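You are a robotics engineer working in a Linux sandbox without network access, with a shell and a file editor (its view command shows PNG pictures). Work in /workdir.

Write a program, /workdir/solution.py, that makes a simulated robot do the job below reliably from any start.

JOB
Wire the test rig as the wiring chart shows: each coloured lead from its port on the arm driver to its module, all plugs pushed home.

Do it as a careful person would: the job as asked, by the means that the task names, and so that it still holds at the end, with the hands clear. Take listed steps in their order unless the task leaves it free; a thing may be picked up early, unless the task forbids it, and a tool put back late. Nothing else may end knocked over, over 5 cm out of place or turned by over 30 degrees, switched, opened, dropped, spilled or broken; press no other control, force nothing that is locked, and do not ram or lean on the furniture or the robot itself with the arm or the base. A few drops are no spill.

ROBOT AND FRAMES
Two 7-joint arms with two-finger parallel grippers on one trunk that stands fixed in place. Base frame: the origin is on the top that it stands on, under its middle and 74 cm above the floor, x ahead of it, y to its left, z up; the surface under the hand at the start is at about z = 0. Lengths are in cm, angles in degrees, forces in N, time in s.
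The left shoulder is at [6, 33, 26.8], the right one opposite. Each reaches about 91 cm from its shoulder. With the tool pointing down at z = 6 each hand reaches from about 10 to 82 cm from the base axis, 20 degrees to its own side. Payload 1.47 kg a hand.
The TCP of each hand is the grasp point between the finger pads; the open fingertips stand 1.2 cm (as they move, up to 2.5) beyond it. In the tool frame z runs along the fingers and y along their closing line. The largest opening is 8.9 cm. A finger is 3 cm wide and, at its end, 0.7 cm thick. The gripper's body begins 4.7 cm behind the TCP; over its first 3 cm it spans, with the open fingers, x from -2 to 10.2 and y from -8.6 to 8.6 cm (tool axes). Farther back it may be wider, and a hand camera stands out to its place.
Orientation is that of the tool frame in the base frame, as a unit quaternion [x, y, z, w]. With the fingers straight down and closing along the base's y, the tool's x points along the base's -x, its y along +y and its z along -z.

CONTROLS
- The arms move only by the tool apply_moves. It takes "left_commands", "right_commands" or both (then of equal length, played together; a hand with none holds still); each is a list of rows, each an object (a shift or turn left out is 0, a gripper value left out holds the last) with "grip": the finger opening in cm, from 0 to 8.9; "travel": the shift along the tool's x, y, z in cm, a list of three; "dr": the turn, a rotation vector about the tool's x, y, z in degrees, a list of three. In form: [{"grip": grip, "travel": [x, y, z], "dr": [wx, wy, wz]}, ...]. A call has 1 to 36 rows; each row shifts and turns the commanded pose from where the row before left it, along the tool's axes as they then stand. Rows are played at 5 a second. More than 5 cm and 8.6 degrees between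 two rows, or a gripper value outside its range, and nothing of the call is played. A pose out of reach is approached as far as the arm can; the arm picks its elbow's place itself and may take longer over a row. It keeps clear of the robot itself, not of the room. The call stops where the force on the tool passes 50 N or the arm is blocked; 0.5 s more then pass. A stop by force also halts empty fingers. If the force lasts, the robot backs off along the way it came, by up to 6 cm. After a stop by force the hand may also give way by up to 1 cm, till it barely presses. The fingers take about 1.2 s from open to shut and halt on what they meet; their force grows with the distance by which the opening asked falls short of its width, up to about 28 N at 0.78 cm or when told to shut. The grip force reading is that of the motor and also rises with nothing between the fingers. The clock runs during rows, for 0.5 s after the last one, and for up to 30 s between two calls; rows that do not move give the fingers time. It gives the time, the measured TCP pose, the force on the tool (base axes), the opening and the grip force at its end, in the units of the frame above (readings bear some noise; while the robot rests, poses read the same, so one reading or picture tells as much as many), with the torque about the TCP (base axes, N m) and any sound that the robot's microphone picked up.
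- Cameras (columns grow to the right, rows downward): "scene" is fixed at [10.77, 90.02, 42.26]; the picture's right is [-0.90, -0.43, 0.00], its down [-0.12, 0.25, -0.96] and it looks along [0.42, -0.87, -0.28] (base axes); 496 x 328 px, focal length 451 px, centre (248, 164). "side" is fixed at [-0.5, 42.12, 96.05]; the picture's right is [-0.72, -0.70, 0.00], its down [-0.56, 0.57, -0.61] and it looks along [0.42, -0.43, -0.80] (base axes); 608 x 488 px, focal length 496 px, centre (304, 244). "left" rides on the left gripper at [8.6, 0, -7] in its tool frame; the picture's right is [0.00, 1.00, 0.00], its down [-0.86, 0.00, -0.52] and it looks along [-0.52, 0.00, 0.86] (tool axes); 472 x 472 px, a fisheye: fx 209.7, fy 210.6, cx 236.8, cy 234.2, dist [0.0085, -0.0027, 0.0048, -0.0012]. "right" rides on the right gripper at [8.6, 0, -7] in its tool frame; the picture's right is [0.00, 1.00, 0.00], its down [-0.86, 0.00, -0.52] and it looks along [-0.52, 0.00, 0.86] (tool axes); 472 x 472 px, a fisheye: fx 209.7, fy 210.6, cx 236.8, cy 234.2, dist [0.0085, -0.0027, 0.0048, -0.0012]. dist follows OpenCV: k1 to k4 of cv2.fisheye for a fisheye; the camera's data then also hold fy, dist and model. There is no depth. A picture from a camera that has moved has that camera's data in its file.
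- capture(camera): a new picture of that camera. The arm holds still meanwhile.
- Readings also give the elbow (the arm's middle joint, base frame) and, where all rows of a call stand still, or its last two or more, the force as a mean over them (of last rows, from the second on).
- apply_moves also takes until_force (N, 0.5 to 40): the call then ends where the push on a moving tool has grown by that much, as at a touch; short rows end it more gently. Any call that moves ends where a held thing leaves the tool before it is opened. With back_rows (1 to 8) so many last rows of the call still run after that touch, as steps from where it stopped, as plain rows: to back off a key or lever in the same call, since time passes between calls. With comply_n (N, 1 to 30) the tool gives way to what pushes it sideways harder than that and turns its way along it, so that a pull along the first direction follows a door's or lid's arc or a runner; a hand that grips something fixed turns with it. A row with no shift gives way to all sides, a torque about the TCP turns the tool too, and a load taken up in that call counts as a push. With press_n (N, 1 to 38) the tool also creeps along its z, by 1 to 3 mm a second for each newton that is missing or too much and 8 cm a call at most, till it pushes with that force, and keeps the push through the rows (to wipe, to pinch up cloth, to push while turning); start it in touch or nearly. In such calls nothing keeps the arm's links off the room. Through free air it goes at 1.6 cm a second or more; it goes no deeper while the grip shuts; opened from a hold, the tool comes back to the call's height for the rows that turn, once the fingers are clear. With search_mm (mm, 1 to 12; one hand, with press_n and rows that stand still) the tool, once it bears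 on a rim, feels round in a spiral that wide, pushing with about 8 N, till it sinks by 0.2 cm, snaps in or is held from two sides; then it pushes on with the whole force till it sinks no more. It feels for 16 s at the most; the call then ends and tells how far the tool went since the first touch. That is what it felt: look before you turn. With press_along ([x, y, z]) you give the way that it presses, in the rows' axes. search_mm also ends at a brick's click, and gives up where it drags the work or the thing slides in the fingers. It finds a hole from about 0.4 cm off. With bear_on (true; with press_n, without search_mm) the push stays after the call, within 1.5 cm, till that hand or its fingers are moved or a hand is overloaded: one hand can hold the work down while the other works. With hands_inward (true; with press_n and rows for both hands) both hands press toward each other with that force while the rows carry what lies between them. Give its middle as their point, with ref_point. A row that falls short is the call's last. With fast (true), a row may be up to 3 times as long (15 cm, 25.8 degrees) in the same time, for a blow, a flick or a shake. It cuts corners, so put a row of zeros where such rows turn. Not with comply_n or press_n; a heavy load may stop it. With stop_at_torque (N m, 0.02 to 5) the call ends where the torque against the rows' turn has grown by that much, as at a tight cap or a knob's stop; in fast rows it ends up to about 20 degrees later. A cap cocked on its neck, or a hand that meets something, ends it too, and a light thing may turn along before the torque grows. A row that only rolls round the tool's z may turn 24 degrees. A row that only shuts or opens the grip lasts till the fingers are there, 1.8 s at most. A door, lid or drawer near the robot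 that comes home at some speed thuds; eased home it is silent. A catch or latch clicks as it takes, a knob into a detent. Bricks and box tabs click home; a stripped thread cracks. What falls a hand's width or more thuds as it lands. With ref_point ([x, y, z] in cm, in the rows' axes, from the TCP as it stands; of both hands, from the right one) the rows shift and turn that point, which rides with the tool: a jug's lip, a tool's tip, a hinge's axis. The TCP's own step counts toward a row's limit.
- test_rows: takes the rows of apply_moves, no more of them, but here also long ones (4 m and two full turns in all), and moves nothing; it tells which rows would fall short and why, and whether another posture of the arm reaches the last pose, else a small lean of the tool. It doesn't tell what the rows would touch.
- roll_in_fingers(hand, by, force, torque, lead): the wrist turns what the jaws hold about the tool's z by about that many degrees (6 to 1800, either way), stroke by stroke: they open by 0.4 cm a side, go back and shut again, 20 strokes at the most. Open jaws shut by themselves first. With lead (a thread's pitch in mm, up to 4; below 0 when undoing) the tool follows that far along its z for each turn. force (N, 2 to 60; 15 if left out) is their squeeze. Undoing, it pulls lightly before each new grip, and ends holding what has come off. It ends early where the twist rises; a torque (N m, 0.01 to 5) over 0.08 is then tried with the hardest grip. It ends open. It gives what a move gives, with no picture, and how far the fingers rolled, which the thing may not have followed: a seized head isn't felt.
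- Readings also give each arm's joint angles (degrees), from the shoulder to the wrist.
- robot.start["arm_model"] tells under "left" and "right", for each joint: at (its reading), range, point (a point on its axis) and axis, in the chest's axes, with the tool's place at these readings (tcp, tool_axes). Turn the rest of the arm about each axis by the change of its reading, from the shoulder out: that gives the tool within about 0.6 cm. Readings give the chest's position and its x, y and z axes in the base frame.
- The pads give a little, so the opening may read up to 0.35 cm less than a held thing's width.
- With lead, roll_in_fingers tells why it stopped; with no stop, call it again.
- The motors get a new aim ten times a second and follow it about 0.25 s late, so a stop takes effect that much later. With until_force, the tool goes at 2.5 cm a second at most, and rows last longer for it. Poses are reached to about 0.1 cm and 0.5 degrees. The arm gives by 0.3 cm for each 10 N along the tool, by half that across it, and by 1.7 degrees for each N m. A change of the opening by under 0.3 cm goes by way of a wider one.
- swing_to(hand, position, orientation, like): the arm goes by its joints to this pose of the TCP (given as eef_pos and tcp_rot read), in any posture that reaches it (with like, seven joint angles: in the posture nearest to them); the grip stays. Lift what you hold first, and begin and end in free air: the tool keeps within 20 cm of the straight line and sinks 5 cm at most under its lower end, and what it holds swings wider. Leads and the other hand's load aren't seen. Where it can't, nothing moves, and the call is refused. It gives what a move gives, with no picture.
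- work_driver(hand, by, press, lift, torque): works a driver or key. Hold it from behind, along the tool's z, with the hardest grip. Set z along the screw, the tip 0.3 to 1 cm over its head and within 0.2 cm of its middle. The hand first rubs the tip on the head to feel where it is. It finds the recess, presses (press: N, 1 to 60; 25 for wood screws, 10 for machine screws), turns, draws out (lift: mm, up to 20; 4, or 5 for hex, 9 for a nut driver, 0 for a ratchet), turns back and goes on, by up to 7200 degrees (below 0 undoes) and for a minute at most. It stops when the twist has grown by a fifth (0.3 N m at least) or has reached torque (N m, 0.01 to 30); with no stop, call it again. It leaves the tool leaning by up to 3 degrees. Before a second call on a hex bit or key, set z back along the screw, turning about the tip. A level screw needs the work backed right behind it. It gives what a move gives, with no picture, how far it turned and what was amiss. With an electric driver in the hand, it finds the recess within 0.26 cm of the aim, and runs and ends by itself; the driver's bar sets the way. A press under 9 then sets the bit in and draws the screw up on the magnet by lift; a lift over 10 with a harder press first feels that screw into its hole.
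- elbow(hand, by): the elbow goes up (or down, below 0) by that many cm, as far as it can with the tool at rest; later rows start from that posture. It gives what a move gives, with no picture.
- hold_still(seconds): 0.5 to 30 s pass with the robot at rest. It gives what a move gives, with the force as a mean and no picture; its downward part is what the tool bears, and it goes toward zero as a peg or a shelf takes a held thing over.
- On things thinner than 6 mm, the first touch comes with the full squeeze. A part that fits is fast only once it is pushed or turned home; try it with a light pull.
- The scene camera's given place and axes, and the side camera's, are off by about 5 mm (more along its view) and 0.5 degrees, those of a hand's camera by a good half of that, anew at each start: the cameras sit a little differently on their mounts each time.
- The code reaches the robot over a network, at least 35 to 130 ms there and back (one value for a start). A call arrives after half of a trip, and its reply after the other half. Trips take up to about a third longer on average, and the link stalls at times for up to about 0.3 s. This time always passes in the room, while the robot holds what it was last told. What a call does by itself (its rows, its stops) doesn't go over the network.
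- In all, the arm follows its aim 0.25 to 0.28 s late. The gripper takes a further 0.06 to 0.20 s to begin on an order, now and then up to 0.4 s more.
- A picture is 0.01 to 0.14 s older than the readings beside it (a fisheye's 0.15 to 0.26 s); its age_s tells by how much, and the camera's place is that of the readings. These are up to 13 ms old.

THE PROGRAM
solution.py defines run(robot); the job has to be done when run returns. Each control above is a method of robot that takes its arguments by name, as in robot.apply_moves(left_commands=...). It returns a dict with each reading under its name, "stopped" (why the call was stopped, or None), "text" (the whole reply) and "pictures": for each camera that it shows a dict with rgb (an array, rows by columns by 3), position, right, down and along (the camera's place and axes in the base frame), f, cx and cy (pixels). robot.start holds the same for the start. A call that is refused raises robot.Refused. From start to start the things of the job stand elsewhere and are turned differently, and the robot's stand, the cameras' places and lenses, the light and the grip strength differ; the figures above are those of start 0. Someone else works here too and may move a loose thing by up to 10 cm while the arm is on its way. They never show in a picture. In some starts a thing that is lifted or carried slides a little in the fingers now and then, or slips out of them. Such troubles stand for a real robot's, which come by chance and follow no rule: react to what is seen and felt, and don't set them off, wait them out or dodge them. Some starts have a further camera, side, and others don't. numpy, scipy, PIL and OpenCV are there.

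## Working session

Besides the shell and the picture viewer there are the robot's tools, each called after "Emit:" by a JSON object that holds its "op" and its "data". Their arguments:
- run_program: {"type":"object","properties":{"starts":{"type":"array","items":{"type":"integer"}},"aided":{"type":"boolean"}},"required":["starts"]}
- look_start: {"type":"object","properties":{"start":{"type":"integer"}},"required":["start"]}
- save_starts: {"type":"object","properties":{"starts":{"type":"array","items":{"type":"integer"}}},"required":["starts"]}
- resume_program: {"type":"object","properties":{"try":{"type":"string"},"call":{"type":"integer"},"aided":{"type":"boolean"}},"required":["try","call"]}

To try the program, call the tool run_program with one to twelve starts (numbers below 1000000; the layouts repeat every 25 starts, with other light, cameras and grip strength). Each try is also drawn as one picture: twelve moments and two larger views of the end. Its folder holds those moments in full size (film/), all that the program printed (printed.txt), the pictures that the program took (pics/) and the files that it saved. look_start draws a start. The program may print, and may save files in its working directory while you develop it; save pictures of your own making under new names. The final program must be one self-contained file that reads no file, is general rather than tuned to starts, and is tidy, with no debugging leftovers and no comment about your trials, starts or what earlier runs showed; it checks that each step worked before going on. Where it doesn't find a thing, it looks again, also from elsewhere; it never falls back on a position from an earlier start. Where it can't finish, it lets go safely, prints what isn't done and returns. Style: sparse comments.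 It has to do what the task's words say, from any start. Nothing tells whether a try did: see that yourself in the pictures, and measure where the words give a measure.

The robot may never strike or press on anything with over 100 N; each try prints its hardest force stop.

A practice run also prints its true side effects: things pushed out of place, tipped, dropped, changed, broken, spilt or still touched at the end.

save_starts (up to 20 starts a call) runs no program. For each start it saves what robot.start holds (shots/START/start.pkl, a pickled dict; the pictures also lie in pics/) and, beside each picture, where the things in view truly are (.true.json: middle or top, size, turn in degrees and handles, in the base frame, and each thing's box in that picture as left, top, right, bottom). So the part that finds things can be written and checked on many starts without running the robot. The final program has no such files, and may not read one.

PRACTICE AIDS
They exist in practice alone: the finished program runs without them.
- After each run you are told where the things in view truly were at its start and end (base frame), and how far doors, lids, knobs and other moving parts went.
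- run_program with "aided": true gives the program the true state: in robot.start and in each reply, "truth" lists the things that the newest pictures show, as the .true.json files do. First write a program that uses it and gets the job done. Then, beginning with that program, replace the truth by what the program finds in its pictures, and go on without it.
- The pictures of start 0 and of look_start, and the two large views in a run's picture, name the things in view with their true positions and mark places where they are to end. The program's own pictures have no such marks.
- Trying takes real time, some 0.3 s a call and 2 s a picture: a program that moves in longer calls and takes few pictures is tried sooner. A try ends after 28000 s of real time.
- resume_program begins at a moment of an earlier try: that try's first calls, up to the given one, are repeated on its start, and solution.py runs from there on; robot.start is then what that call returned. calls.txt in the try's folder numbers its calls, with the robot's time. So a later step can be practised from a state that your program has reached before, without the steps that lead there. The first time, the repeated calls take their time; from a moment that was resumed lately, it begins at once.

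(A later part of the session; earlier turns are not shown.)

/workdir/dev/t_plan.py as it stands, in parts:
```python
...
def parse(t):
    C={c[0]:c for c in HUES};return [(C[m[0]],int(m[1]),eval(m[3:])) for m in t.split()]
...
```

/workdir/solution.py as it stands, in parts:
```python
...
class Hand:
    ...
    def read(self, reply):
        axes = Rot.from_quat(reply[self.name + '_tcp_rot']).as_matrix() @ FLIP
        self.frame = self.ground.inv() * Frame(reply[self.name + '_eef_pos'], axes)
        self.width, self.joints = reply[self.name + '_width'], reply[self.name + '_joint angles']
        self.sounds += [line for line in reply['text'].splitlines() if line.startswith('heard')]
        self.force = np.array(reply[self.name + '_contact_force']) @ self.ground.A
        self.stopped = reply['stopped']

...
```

Emit:
{"op": "run_program", "data": {"starts": [2021,3018,4012,5020,6019,7008,8000,9003,11007,12010,13016,14023]}}

```text
start 2021: the program ran to its end; ended at 506 s after 271 calls; force stops 0; side effects: none; picture: runs/054_start2021/film.png
truly, at the start (base frame, cm): yellow lead middle [26.5, 1.9, 0.5]; yellow plug middle [38.6, 5.7, 0.8], turned -85.0 degrees; yellow plug middle [37.7, -0.8, 0.8], turned -85.0 degrees; red lead middle [25.4, -4.7, 0.4]; red plug middle [37.1, -8.1, 0.8], turned -121.0 degrees; red plug middle [33.2, -14.0, 0.8], turned -124.0 degrees; green lead middle [26.8, 28.5, 0.3]; green plug middle [35.1, 37.5, 0.8], turned -60.0 degrees; green plug middle [38.7, 31.2, 0.8], turned -60.0 degrees; blue lead middle [31.0, 8.2, 0.3]; blue plug middle [38.8, 17.6, 0.8], turned -57.0 degrees; blue plug middle [42.7, 11.5, 0.8], turned -57.0 degrees; folded red t-shirt middle [29.0, 58.8, 3.1], turned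 -89.0 degrees; folded red t-shirt middle [29.3, 59.2, 1.0], turned -91.0 degrees; rubber pad middle [35.0, -25.8, 1.4], turned -90.0 degrees; thumb nut middle [26.7, -25.8, 1.5], turned -90.0 degrees
truly, at the end (base frame, cm): yellow lead middle [38.0, 10.3, 2.8]; yellow plug middle [45.9, 18.9, 4.0], turned -90.0 degrees; yellow plug middle [46.0, -3.4, 4.0], turned -92.0 degrees; red lead middle [39.7, 20.5, 3.4]; red plug middle [45.9, 14.3, 4.0], turned -88.0 degrees; red plug middle [45.9, 36.4, 4.0], turned -87.0 degrees; green lead middle [36.8, -1.4, 3.0]; green plug middle [46.0, -12.5, 4.1], turned -90.0 degrees; green plug middle [45.9, 9.7, 4.1], turned -90.0 degrees; blue lead middle [35.8, 16.4, 1.7]; blue plug middle [45.9, 27.5, 4.0], turned -90.0 degrees; blue plug middle [45.9, 5.1, 4.0], turned -90.0 degrees; relay middle [35.0, -39.0, 2.4], turned -90.0 degrees; vacuum pump middle [35.0, -32.8, 3.8], turned -90.0 degrees; thumb nut middle [26.7, -38.2, 1.5], turned -90.0 degrees; pump chassis middle [31.0, -57.0, 4.1], turned -90.0 degrees
All leads are plugged in as the chart shows.

start 3018: the program ran to its end; ended at 531 s after 298 calls; force stops 0; side effects: none; picture: runs/054_start3018/film.png
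truly, at the start (base frame, cm): yellow lead middle [14.1, -1.3, 0.4]; yellow plug middle [24.2, 5.6, 0.8], turned -68.0 degrees; yellow plug middle [25.9, -0.2, 0.8], turned -71.0 degrees; red lead middle [15.6, -5.9, 0.4]; red plug middle [27.7, -7.3, 0.8], turned -114.0 degrees; red plug middle [24.9, -13.8, 0.8], turned -113.0 degrees; green lead middle [18.3, 22.9, 0.4]; green plug middle [26.4, 31.8, 0.8], turned -59.0 degrees; green plug middle [30.3, 25.7, 0.8], turned -65.0 degrees; blue lead middle [22.3, 23.2, 0.4]; blue plug middle [34.0, 19.2, 0.8], turned -127.0 degrees; blue plug middle [29.4, 13.3, 0.8], turned -122.0 degrees; folded red t-shirt middle [19.0, 53.8, 3.1], turned -89.0 degrees; folded red t-shirt middle [19.3, 54.2, 1.0], turned -91.0 degrees
truly, at the end (base frame, cm): yellow lead middle [25.8, 2.1, 1.9]; yellow plug middle [35.9, 13.8, 4.0], turned -87.0 degrees; yellow plug middle [35.9, -8.5, 4.1], turned -90.0 degrees; red lead middle [26.5, 20.2, 3.6]; red plug middle [36.0, 9.3, 4.0], turned -90.0 degrees; red plug middle [35.9, 31.5, 4.1], turned -90.0 degrees; green lead middle [26.4, -5.5, 3.0]; green plug middle [36.0, -17.5, 4.0], turned -90.0 degrees; green plug middle [35.9, 4.7, 4.0], turned -90.0 degrees; blue lead middle [25.7, 11.4, 1.8]; blue plug middle [35.9, 22.5, 4.0], turned -90.0 degrees; blue plug middle [35.9, 0.1, 3.9], turned -91.0 degrees; leaflet middle [50.9, -62.0, 15.4], turned -90.0 degrees; clamp plate middle [33.0, -37.0, 2.3], turned -90.0 degrees; relay middle [25.0, -44.0, 2.4], turned -90.0 degrees; vacuum pump middle [25.0, -37.8, 3.8], turned -90.0 degrees
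All leads are plugged in as the chart shows.

start 4012: the program ran to its end; ended at 592 s after 325 calls; force stops 0; side effects: none; picture: runs/054_start4012/film.png
truly, at the start (base frame, cm): yellow lead middle [26.7, -9.0, 0.4]; yellow plug middle [34.5, 0.4, 0.8], turned -61.0 degrees; yellow plug middle [38.5, -5.7, 0.8], turned -57.0 degrees; red lead middle [26.5, -12.6, 0.5]; red plug middle [38.9, -14.2, 0.8], turned -112.0 degrees; red plug middle [35.4, -20.5, 0.8], turned -111.0 degrees; green lead middle [23.5, 28.2, 0.4]; green plug middle [34.2, 34.1, 0.8], turned -78.0 degrees; green plug middle [35.5, 27.2, 0.8], turned -82.0 degrees; blue lead middle [27.7, 24.6, 0.3]; blue plug middle [39.6, 21.5, 0.8], turned -122.0 degrees; blue plug middle [35.6, 15.5, 0.8], turned -117.0 degrees; folded red t-shirt middle [24.0, 53.8, 3.1], turned -89.0 degrees; folded red t-shirt middle [24.3, 54.2, 1.0], turned -91.0 degrees; rubber pad middle [30.0, -30.8, 1.4], turned -90.0 degrees
truly, at the end (base frame, cm): yellow lead middle [30.7, 2.6, 2.0]; yellow plug middle [40.9, 13.9, 4.0], turned -89.0 degrees; yellow plug middle [41.0, -8.5, 4.0], turned -91.0 degrees; red lead middle [33.7, 16.3, 3.1]; red plug middle [41.0, 9.3, 4.0], turned -90.0 degrees; red plug middle [40.9, 31.4, 4.0], turned -86.0 degrees; green lead middle [33.7, -1.6, 3.3]; green plug middle [40.9, 4.8, 4.0], turned -93.0 degrees; green plug middle [40.9, -17.3, 4.0], turned -94.0 degrees; blue lead middle [30.7, 11.7, 1.8]; blue plug middle [40.9, 22.5, 4.0], turned -89.0 degrees; blue plug middle [40.9, 0.2, 4.0], turned -92.0 degrees; relay middle [30.0, -44.0, 2.4], turned -90.0 degrees; vacuum pump middle [30.0, -37.8, 3.8], turned -90.0 degrees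; clamp plate middle [38.0, -37.0, 2.3], turned -90.0 degrees; leaflet middle [55.9, -62.0, 15.4], turned -90.0 degrees
All leads are plugged in as the chart shows.

start 5020: the program ran to its end; ended at 475 s after 263 calls; force stops 0; side effects: none; picture: runs/054_start5020/film.png
truly, at the start (base frame, cm): yellow lead middle [24.4, 3.0, 0.3]; yellow plug middle [36.1, 6.5, 0.8], turned -90.0 degrees; yellow plug middle [36.0, -0.7, 0.8], turned -90.0 degrees; red lead middle [23.5, -16.7, 0.3]; red plug middle [33.4, -9.5, 0.8], turned -71.0 degrees; red plug middle [35.7, -16.4, 0.8], turned -71.0 degrees; green lead middle [18.9, 20.1, 0.5]; green plug middle [27.4, 28.8, 0.8], turned -64.0 degrees; green plug middle [30.9, 22.5, 0.8], turned -60.0 degrees; blue lead middle [19.5, 17.5, 0.4]; blue plug middle [31.4, 15.2, 0.8], turned -119.0 degrees; blue plug middle [28.0, 8.7, 0.8], turned -116.0 degrees; folded red t-shirt middle [24.0, 53.8, 3.1], turned -89.0 degrees; folded red t-shirt middle [24.3, 54.2, 1.0], turned -91.0 degrees; rubber pad middle [30.0, -30.8, 1.4], turned -90.0 degrees; clamp plate middle [38.0, -37.0, 2.3], turned -90.0 degrees
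truly, at the end (base frame, cm): yellow lead middle [30.8, 2.9, 1.8]; yellow plug middle [40.9, 13.9, 4.1], turned -90.0 degrees; yellow plug middle [40.9, -8.5, 4.0], turned -91.0 degrees; red lead middle [31.6, 20.3, 3.1]; red plug middle [41.0, 9.3, 4.0], turned -90.0 degrees; red plug middle [40.9, 31.5, 4.1], turned -90.0 degrees; green lead middle [33.8, -4.9, 3.4]; green plug middle [40.9, 4.7, 4.0], turned -90.0 degrees; green plug middle [40.9, -17.4, 4.0], turned 66.0 degrees; blue lead middle [31.8, 8.4, 2.5]; blue plug middle [40.9, 22.4, 4.0], turned -88.0 degrees; blue plug middle [40.9, 0.1, 4.0], turned -90.0 degrees; relay middle [30.0, -44.0, 2.4], turned -90.0 degrees; vacuum pump middle [30.0, -37.8, 3.8], turned -90.0 degrees; clamp plate middle [38.0, -37.0, 2.3], turned -90.0 degrees; leaflet middle [55.9, -62.0, 15.4], turned -90.0 degrees
All leads are plugged in as the chart shows.

start 6019: the program ran to its end; ended at 612 s after 341 calls; force stops 0; side effects: none; picture: runs/054_start6019/film.png
truly, at the start (base frame, cm): yellow lead middle [27.6, -3.3, 0.7]; yellow plug middle [37.1, 3.9, 0.8], turned -69.0 degrees; yellow plug middle [39.7, -2.8, 0.8], turned -69.0 degrees; red lead middle [25.0, -4.2, 0.3]; red plug middle [36.5, -8.2, 0.8], turned -126.0 degrees; red plug middle [32.2, -14.1, 0.8], turned -127.0 degrees; green lead middle [26.4, 24.0, 0.3]; green plug middle [37.1, 29.8, 0.8], turned -79.0 degrees; green plug middle [38.6, 22.7, 0.8], turned -79.0 degrees; blue lead middle [17.8, 2.9, 0.4]; blue plug middle [29.1, 7.8, 0.8], turned -83.0 degrees; blue plug middle [29.7, 0.6, 0.8], turned -84.0 degrees; folded red t-shirt middle [24.0, 53.8, 3.1], turned -89.0 degrees; folded red t-shirt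 middle [24.3, 54.2, 1.0], turned -91.0 degrees; rubber pad middle [30.0, -30.8, 1.4], turned -90.0 degrees; thumb nut middle [21.7, -30.8, 1.5], turned -90.0 degrees
truly, at the end (base frame, cm): yellow lead middle [30.8, 2.7, 2.1]; yellow plug middle [40.9, 13.9, 4.0], turned -89.0 degrees; yellow plug middle [40.9, -8.5, 4.0], turned -89.0 degrees; red lead middle [31.4, 20.0, 3.6]; red plug middle [41.0, 9.3, 4.0], turned -90.0 degrees; red plug middle [40.9, 31.5, 4.1], turned -90.0 degrees; green lead middle [31.6, -6.2, 3.4]; green plug middle [41.0, -17.5, 4.0], turned -90.0 degrees; green plug middle [40.9, 4.7, 4.0], turned -90.0 degrees; blue lead middle [30.7, 11.4, 1.9]; blue plug middle [40.9, 22.5, 4.0], turned -90.0 degrees; blue plug middle [40.9, 0.1, 4.0], turned -91.0 degrees; relay middle [30.0, -44.0, 2.4], turned -90.0 degrees; vacuum pump middle [30.0, -37.8, 3.8], turned -90.0 degrees; clamp plate middle [38.0, -37.0, 2.3], turned -90.0 degrees; leaflet middle [55.9, -62.0, 15.4], turned -90.0 degrees
All leads are plugged in as the chart shows.

start 7008: the program ran to its end; ended at 625 s after 346 calls; force stops 0; side effects: none; picture: runs/054_start7008/film.png
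truly, at the start (base frame, cm): yellow lead middle [25.8, 0.6, 0.3]; yellow plug middle [37.3, 4.6, 0.8], turned -88.0 degrees; yellow plug middle [37.5, -2.6, 0.8], turned -88.0 degrees; red lead middle [16.2, -9.1, 0.3]; red plug middle [28.4, -8.6, 0.8], turned -105.0 degrees; red plug middle [26.5, -15.6, 0.8], turned -105.0 degrees; green lead middle [26.1, 17.7, 0.3]; green plug middle [38.6, 20.6, 0.8], turned -89.0 degrees; green plug middle [36.8, 13.5, 0.8], turned -92.0 degrees; blue lead middle [26.2, 19.4, 0.4]; blue plug middle [36.7, 24.2, 0.8], turned -85.0 degrees; blue plug middle [38.8, 17.4, 0.8], turned -87.0 degrees; folded red t-shirt middle [24.0, 53.8, 3.1], turned -89.0 degrees; folded red t-shirt middle [24.3, 54.2, 1.0], turned -91.0 degrees
truly, at the end (base frame, cm): yellow lead middle [31.0, 1.6, 1.7]; yellow plug middle [40.9, 13.8, 3.9], turned -88.0 degrees; yellow plug middle [40.9, -8.5, 4.1], turned -90.0 degrees; red lead middle [32.4, 19.8, 3.2]; red plug middle [41.0, 9.3, 4.0], turned -90.0 degrees; red plug middle [40.9, 31.5, 4.1], turned -90.0 degrees; green lead middle [31.6, -6.1, 3.6]; green plug middle [40.9, -17.5, 4.1], turned -90.0 degrees; green plug middle [40.9, 4.7, 4.0], turned -90.0 degrees; blue lead middle [30.6, 12.3, 2.9]; blue plug middle [40.9, 22.5, 4.1], turned -90.0 degrees; blue plug middle [40.9, 0.1, 4.1], turned -90.0 degrees; relay middle [30.0, -44.0, 2.4], turned -90.0 degrees; vacuum pump middle [30.0, -37.8, 3.8], turned -90.0 degrees; clamp plate middle [38.0, -37.0, 2.3], turned -90.0 degrees; leaflet middle [55.9, -62.0, 15.4], turned -90.0 degrees
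All leads are plugged in as the chart shows.

start 8000: the program ran to its end; ended at 593 s after 309 calls; force stops 0; side effects: none; picture: runs/054_start8000/film.png
truly, at the start (base frame, cm): yellow lead middle [27.9, 1.3, 0.3]; yellow plug middle [39.4, 6.4, 0.8], turned -91.0 degrees; yellow plug middle [39.3, -0.8, 0.8], turned -91.0 degrees; red lead middle [24.7, -13.3, 0.3]; red plug middle [36.9, -14.1, 0.8], turned -111.0 degrees; red plug middle [34.3, -20.8, 0.8], turned -111.0 degrees; green lead middle [26.2, 22.0, 0.3]; green plug middle [36.6, 28.3, 0.8], turned -76.0 degrees; green plug middle [38.3, 21.3, 0.8], turned -76.0 degrees; blue lead middle [20.3, 9.7, 0.3]; blue plug middle [31.9, 13.6, 0.8], turned -88.0 degrees; blue plug middle [32.1, 6.4, 0.8], turned -88.0 degrees; rubber pad middle [30.0, -30.8, 1.4], turned -90.0 degrees; thumb nut middle [21.7, -30.8, 1.5], turned -90.0 degrees; clamp plate middle [38.0, -37.0, 2.3], turned -90.0 degrees; folded red t-shirt middle [24.0, 53.8, 3.1], turned -89.0 degrees
truly, at the end (base frame, cm): yellow lead middle [30.8, 2.3, 2.0]; yellow plug middle [41.0, 13.9, 4.0], turned -90.0 degrees; yellow plug middle [41.0, -8.5, 4.0], turned -91.0 degrees; red lead middle [31.5, 20.2, 3.7]; red plug middle [40.9, 9.3, 4.0], turned -90.0 degrees; red plug middle [40.9, 31.5, 4.1], turned -90.0 degrees; green lead middle [31.9, -6.4, 3.4]; green plug middle [41.0, -17.5, 4.0], turned -90.0 degrees; green plug middle [40.9, 4.7, 4.0], turned -89.0 degrees; blue lead middle [30.7, 11.3, 2.0]; blue plug middle [40.9, 22.5, 4.0], turned -90.0 degrees; blue plug middle [40.9, 0.1, 4.1], turned -90.0 degrees; relay middle [30.0, -44.0, 2.4], turned -90.0 degrees; vacuum pump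 middle [30.0, -37.8, 3.8], turned -90.0 degrees; clamp plate middle [38.0, -37.0, 2.3], turned -90.0 degrees; leaflet middle [55.9, -62.0, 15.4], turned -90.0 degrees
All leads are plugged in as the chart shows.

start 9003: the program ran to its end; ended at 567 s after 306 calls; force stops 0; side effects: none; picture: runs/054_start9003/film.png
truly, at the start (base frame, cm): yellow lead middle [30.2, 8.1, 0.3]; yellow plug middle [42.4, 8.9, 0.8], turned -103.0 degrees; yellow plug middle [40.7, 1.9, 0.8], turned -103.0 degrees; red lead middle [29.3, -5.5, 0.3]; red plug middle [41.2, -2.9, 0.8], turned -95.0 degrees; red plug middle [40.6, -10.1, 0.8], turned -95.0 degrees; green lead middle [23.3, 30.2, 0.3]; green plug middle [34.3, 35.5, 0.8], turned -81.0 degrees; green plug middle [35.4, 28.4, 0.8], turned -81.0 degrees; blue lead middle [33.0, 25.5, 0.3]; blue plug middle [45.1, 29.6, 0.8], turned -116.0 degrees; blue plug middle [42.0, 23.1, 0.8], turned -116.0 degrees; folded red t-shirt middle [29.0, 58.8, 3.1], turned -89.0 degrees; folded red t-shirt middle [29.3, 59.2, 1.0], turned -91.0 degrees; rubber pad middle [35.0, -25.8, 1.4], turned -90.0 degrees
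truly, at the end (base frame, cm): yellow lead middle [35.8, 7.8, 1.8]; yellow plug middle [45.9, 18.9, 4.0], turned -90.0 degrees; yellow plug middle [46.0, -3.5, 4.0], turned -90.0 degrees; red lead middle [36.7, 25.3, 3.1]; red plug middle [45.9, 14.3, 4.1], turned -90.0 degrees; red plug middle [45.9, 36.5, 4.0], turned -90.0 degrees; green lead middle [36.6, -1.2, 3.4]; green plug middle [46.0, -12.5, 4.0], turned -90.0 degrees; green plug middle [46.0, 9.7, 4.0], turned -90.0 degrees; blue lead middle [36.6, 14.5, 2.3]; blue plug middle [45.9, 27.5, 4.0], turned -90.0 degrees; blue plug middle [46.0, 5.1, 4.0], turned -91.0 degrees; relay middle [35.0, -39.0, 2.4], turned -90.0 degrees; vacuum pump middle [35.0, -32.8, 3.8], turned -90.0 degrees; thumb nut middle [26.7, -38.2, 1.5], turned -90.0 degrees; pump chassis middle [31.0, -57.0, 4.1], turned -90.0 degrees
All leads are plugged in as the chart shows.

start 11007: the program ran to its end; ended at 571 s after 310 calls; force stops 0; side effects: none; picture: runs/054_start11007/film.png
truly, at the start (base frame, cm): yellow lead middle [31.1, 9.6, 0.3]; yellow plug middle [43.0, 6.8, 0.8], turned -121.0 degrees; yellow plug middle [39.4, 0.6, 0.8], turned -121.0 degrees; red lead middle [33.5, -15.6, 0.3]; red plug middle [44.6, -10.6, 0.8], turned -83.0 degrees; red plug middle [45.5, -17.7, 0.8], turned -83.0 degrees; green lead middle [27.6, 41.9, 0.3]; green plug middle [39.3, 38.6, 0.8], turned -123.0 degrees; green plug middle [35.4, 32.6, 0.8], turned -123.0 degrees; blue lead middle [33.0, 21.8, 0.3]; blue plug middle [45.2, 20.7, 0.8], turned -112.0 degrees; blue plug middle [42.6, 14.0, 0.8], turned -112.0 degrees; folded red t-shirt middle [29.0, 58.8, 3.1], turned -89.0 degrees;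 folded red t-shirt middle [29.3, 59.2, 1.0], turned -91.0 degrees; rubber pad middle [35.0, -25.8, 1.4], turned -90.0 degrees; clamp plate middle [43.0, -32.0, 2.3], turned -90.0 degrees
truly, at the end (base frame, cm): yellow lead middle [35.7, 7.8, 2.0]; yellow plug middle [45.9, 18.9, 4.0], turned -90.0 degrees; yellow plug middle [46.0, -3.5, 4.0], turned -91.0 degrees; red lead middle [35.7, 25.3, 2.1]; red plug middle [45.9, 36.5, 4.1], turned -90.0 degrees; red plug middle [45.9, 14.3, 4.0], turned -90.0 degrees; green lead middle [36.6, -1.2, 3.5]; green plug middle [46.0, -12.5, 4.1], turned -90.0 degrees; green plug middle [45.9, 9.7, 4.0], turned -90.0 degrees; blue lead middle [35.7, 16.4, 2.0]; blue plug middle [45.9, 27.5, 4.0], turned -90.0 degrees; blue plug middle [45.9, 5.1, 4.1], turned -90.0 degrees; relay middle [35.0, -39.0, 2.4], turned -90.0 degrees; vacuum pump middle [35.0, -32.8, 3.8], turned -90.0 degrees; thumb nut middle [26.7, -38.2, 1.5], turned -90.0 degrees; pump chassis middle [31.0, -57.0, 4.1], turned -90.0 degrees
All leads are plugged in as the chart shows.

start 12010: the program ran to its end; ended at 575 s after 326 calls; force stops 0; side effects: none; picture: runs/054_start12010/film.png
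truly, at the start (base frame, cm): yellow lead middle [21.3, -7.5, 0.4]; yellow plug middle [30.0, 1.1, 0.8], turned -64.0 degrees; yellow plug middle [33.2, -5.4, 0.8], turned -64.0 degrees; red lead middle [13.0, -13.4, 0.3]; red plug middle [23.8, -7.5, 0.8], turned -79.0 degrees; red plug middle [25.2, -14.6, 0.8], turned -79.0 degrees; green lead middle [25.3, 30.4, 0.3]; green plug middle [37.5, 30.9, 0.8], turned -105.0 degrees; green plug middle [35.6, 24.0, 0.8], turned -105.0 degrees; blue lead middle [27.3, 17.0, 0.3]; blue plug middle [39.4, 18.9, 0.8], turned -98.0 degrees; blue plug middle [38.4, 11.8, 0.8], turned -98.0 degrees; folded red t-shirt middle [24.0, 53.8, 3.1], turned -89.0 degrees; folded red t-shirt middle [24.3, 54.2, 1.0], turned -91.0 degrees; rubber pad middle [30.0, -30.8, 1.4], turned -90.0 degrees; thumb nut middle [21.7, -30.8, 1.5], turned -90.0 degrees
truly, at the end (base frame, cm): yellow lead middle [30.7, 3.0, 1.9]; yellow plug middle [40.9, 13.8, 4.0], turned -87.0 degrees; yellow plug middle [40.9, -8.4, 4.0], turned -93.0 degrees; red lead middle [30.7, 20.4, 2.2]; red plug middle [40.9, 31.5, 4.1], turned -90.0 degrees; red plug middle [41.0, 9.3, 4.0], turned -90.0 degrees; green lead middle [31.6, -6.3, 3.3]; green plug middle [41.0, -17.5, 4.1], turned -90.0 degrees; green plug middle [40.9, 4.7, 4.1], turned -90.0 degrees; blue lead middle [30.7, 11.1, 1.9]; blue plug middle [40.9, 22.4, 4.0], turned -87.0 degrees; blue plug middle [40.9, 0.1, 4.0], turned -91.0 degrees; relay middle [30.0, -44.0, 2.4], turned -90.0 degrees; vacuum pump middle [30.0, -37.8, 3.8], turned -90.0 degrees; clamp plate middle [38.0, -37.0, 2.3], turned -90.0 degrees; leaflet middle [55.9, -62.0, 15.4], turned -90.0 degrees
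All leads are plugged in as the chart shows.

start 13016: the program ran to its end; ended at 523 s after 285 calls; force stops 0; side effects: none; picture: runs/054_start13016/film.png
truly, at the start (base frame, cm): yellow lead middle [29.2, -3.9, 0.3]; yellow plug middle [40.3, 1.5, 0.8], turned -78.0 degrees; yellow plug middle [41.1, -5.5, 0.8], turned -85.0 degrees; red lead middle [28.2, -14.3, 0.3]; red plug middle [40.3, -14.6, 0.8], turned -108.0 degrees; red plug middle [38.2, -21.5, 0.8], turned -111.0 degrees; green lead middle [31.1, 33.1, 0.3]; green plug middle [43.0, 35.8, 0.8], turned -95.0 degrees; green plug middle [42.4, 28.6, 0.8], turned -95.0 degrees; blue lead middle [23.5, 8.0, 0.3]; blue plug middle [34.6, 13.2, 0.8], turned -82.0 degrees; blue plug middle [35.6, 6.0, 0.8], turned -82.0 degrees; rubber pad middle [35.0, -30.8, 1.4], turned -90.0 degrees; folded red t-shirt middle [29.0, 53.8, 3.1], turned -89.0 degrees; thumb nut middle [26.7, -30.8, 1.5], turned -90.0 degrees
truly, at the end (base frame, cm): yellow lead middle [35.8, 2.7, 2.0]; yellow plug middle [45.9, 13.9, 4.0], turned -90.0 degrees; yellow plug middle [46.0, -8.5, 4.0], turned -91.0 degrees; red lead middle [35.7, 20.3, 2.2]; red plug middle [45.9, 31.5, 4.1], turned -90.0 degrees; red plug middle [45.9, 9.3, 4.0], turned -90.0 degrees; green lead middle [36.6, -6.2, 3.5]; green plug middle [46.0, -17.5, 4.1], turned -90.0 degrees; green plug middle [45.9, 4.7, 4.1], turned -90.0 degrees; blue lead middle [35.7, 11.4, 2.0]; blue plug middle [45.9, 22.5, 4.1], turned -90.0 degrees; blue plug middle [45.9, 0.1, 4.1], turned -90.0 degrees; relay middle [35.0, -44.0, 2.4], turned -90.0 degrees; vacuum pump middle [35.0, -37.8, 3.8], turned -90.0 degrees; clamp plate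 middle [43.0, -37.0, 2.3], turned -90.0 degrees; thumb nut middle [26.7, -43.2, 1.5], turned -90.0 degrees
All leads are plugged in as the chart shows.

start 14023: the program ran to its end; ended at 596 s after 327 calls; force stops 0; side effects: none; picture: runs/054_start14023/film.png
truly, at the start (base frame, cm): yellow lead middle [19.7, 3.3, 0.3]; yellow plug middle [31.9, 2.6, 0.8], turned -110.0 degrees; yellow plug middle [29.4, -4.1, 0.8], turned -110.0 degrees; red lead middle [25.4, -22.2, 0.3]; red plug middle [35.1, -15.4, 0.8], turned -67.0 degrees; red plug middle [37.9, -22.0, 0.8], turned -67.0 degrees; green lead middle [16.4, 22.7, 0.3]; green plug middle [26.1, 30.1, 0.8], turned -70.0 degrees; green plug middle [28.6, 23.3, 0.8], turned -70.0 degrees; blue lead middle [24.7, 17.6, 0.3]; blue plug middle [37.2, 20.8, 0.8], turned -110.0 degrees; blue plug middle [34.7, 14.0, 0.8], turned -110.0 degrees; rubber pad middle [30.0, -30.8, 1.4], turned -90.0 degrees; thumb nut middle [21.7, -30.8, 1.5], turned -90.0 degrees
truly, at the end (base frame, cm): yellow lead middle [30.9, 2.4, 1.8]; yellow plug middle [40.9, 13.9, 4.1], turned -90.0 degrees; yellow plug middle [41.0, -8.5, 4.0], turned -90.0 degrees; red lead middle [31.7, 20.2, 3.2]; red plug middle [40.9, 9.3, 4.1], turned -90.0 degrees; red plug middle [40.9, 31.5, 4.1], turned -90.0 degrees; green lead middle [31.6, -6.2, 3.6]; green plug middle [40.9, -17.5, 4.1], turned -90.0 degrees; green plug middle [40.9, 4.7, 4.0], turned -90.0 degrees; blue lead middle [30.9, 10.2, 1.8]; blue plug middle [40.9, 22.4, 4.0], turned -88.0 degrees; blue plug middle [40.9, 0.2, 4.0], turned -93.0 degrees; relay middle [30.0, -44.0, 2.4], turned -90.0 degrees; vacuum pump middle [30.0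, -37.8, 3.8], turned -90.0 degrees; clamp plate middle [38.0, -37.0, 2.3], turned -90.0 degrees; large parts board middle [29.5, -37.0, 1.0], turned -90.0 degrees
All leads are plugged in as the chart shows.
```

```bash
cd /workdir && md5sum solution.py final_v4.py && wc -l solution.py && python -c "import ast;ast.parse(open('solution.py').read());print('ok')" && grep -n "open(\|np.load\|pickle\|imread\|imwrite\|truth" solution.py; grep -n "#" solution.py | head -60
```

```text
38b2f9d5f7179eb4f4f2ea9b65c4df62  solution.py
38b2f9d5f7179eb4f4f2ea9b65c4df62  final_v4.py
1480 solution.py
ok
14:# Rig frame: origin on the table under the middle of the driver's face, x into the face, y to the left.
19:# Plug frame: origin in the middle of the body's front face, x along the pin.
21:LENGTH, KNOTS = 38., 61  # the wire between the plugs, and how many points stand for it
629:TIPS = 2.47  # how far the nearly shut fingertips stand beyond the TCP
630:WIDE, OVER = 8.9, 12.  # the largest opening, and the height of the empty hand's way
762:JAWS, PINCH = 2.4, 1.5  # openings to go round a plug, and round a wire or a pin
763:TRUNK = 8.  # the room kept round the middle of the robot
817:# How far behind the plug's front the fingers take it, their lean to its tail, their tips' height over its axis,
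818:# and whether the hand faces backwards.
821:# These only serve to take a plug elsewhere; for its pin, the fingers come down ahead of it.
849:BRUSH, TUG = 2.2, 4.5  # the cost, in moves, of having to brush wires off a plug, and to get it free in another way
1067:# Hand poses (x, y, z, yaw, pitch) to look from: first in the base frame for the left hand, then in the rig's frame.
1073:CARRY, HANGING = 8.5, 52.  # the height of a carried plug, and of one whose lead is to hang free
1152:        self.tries, self.misses, self.snags, self.tugs = Counter(), Counter(), Counter(), defaultdict(list)  # by plug
1153:        self.seated = {}  # the colour in each socket where a plug was felt to go home
1154:        self.least_depth = defaultdict(lambda: -0.12)  # a plug seen farther out than this is pushed again
1155:        self.held, self.thickness = None, 0.  # the plug's pose in the hand, and the opening on it
1320:        # From the camera a plug that slid back looks like one that slid down.
```

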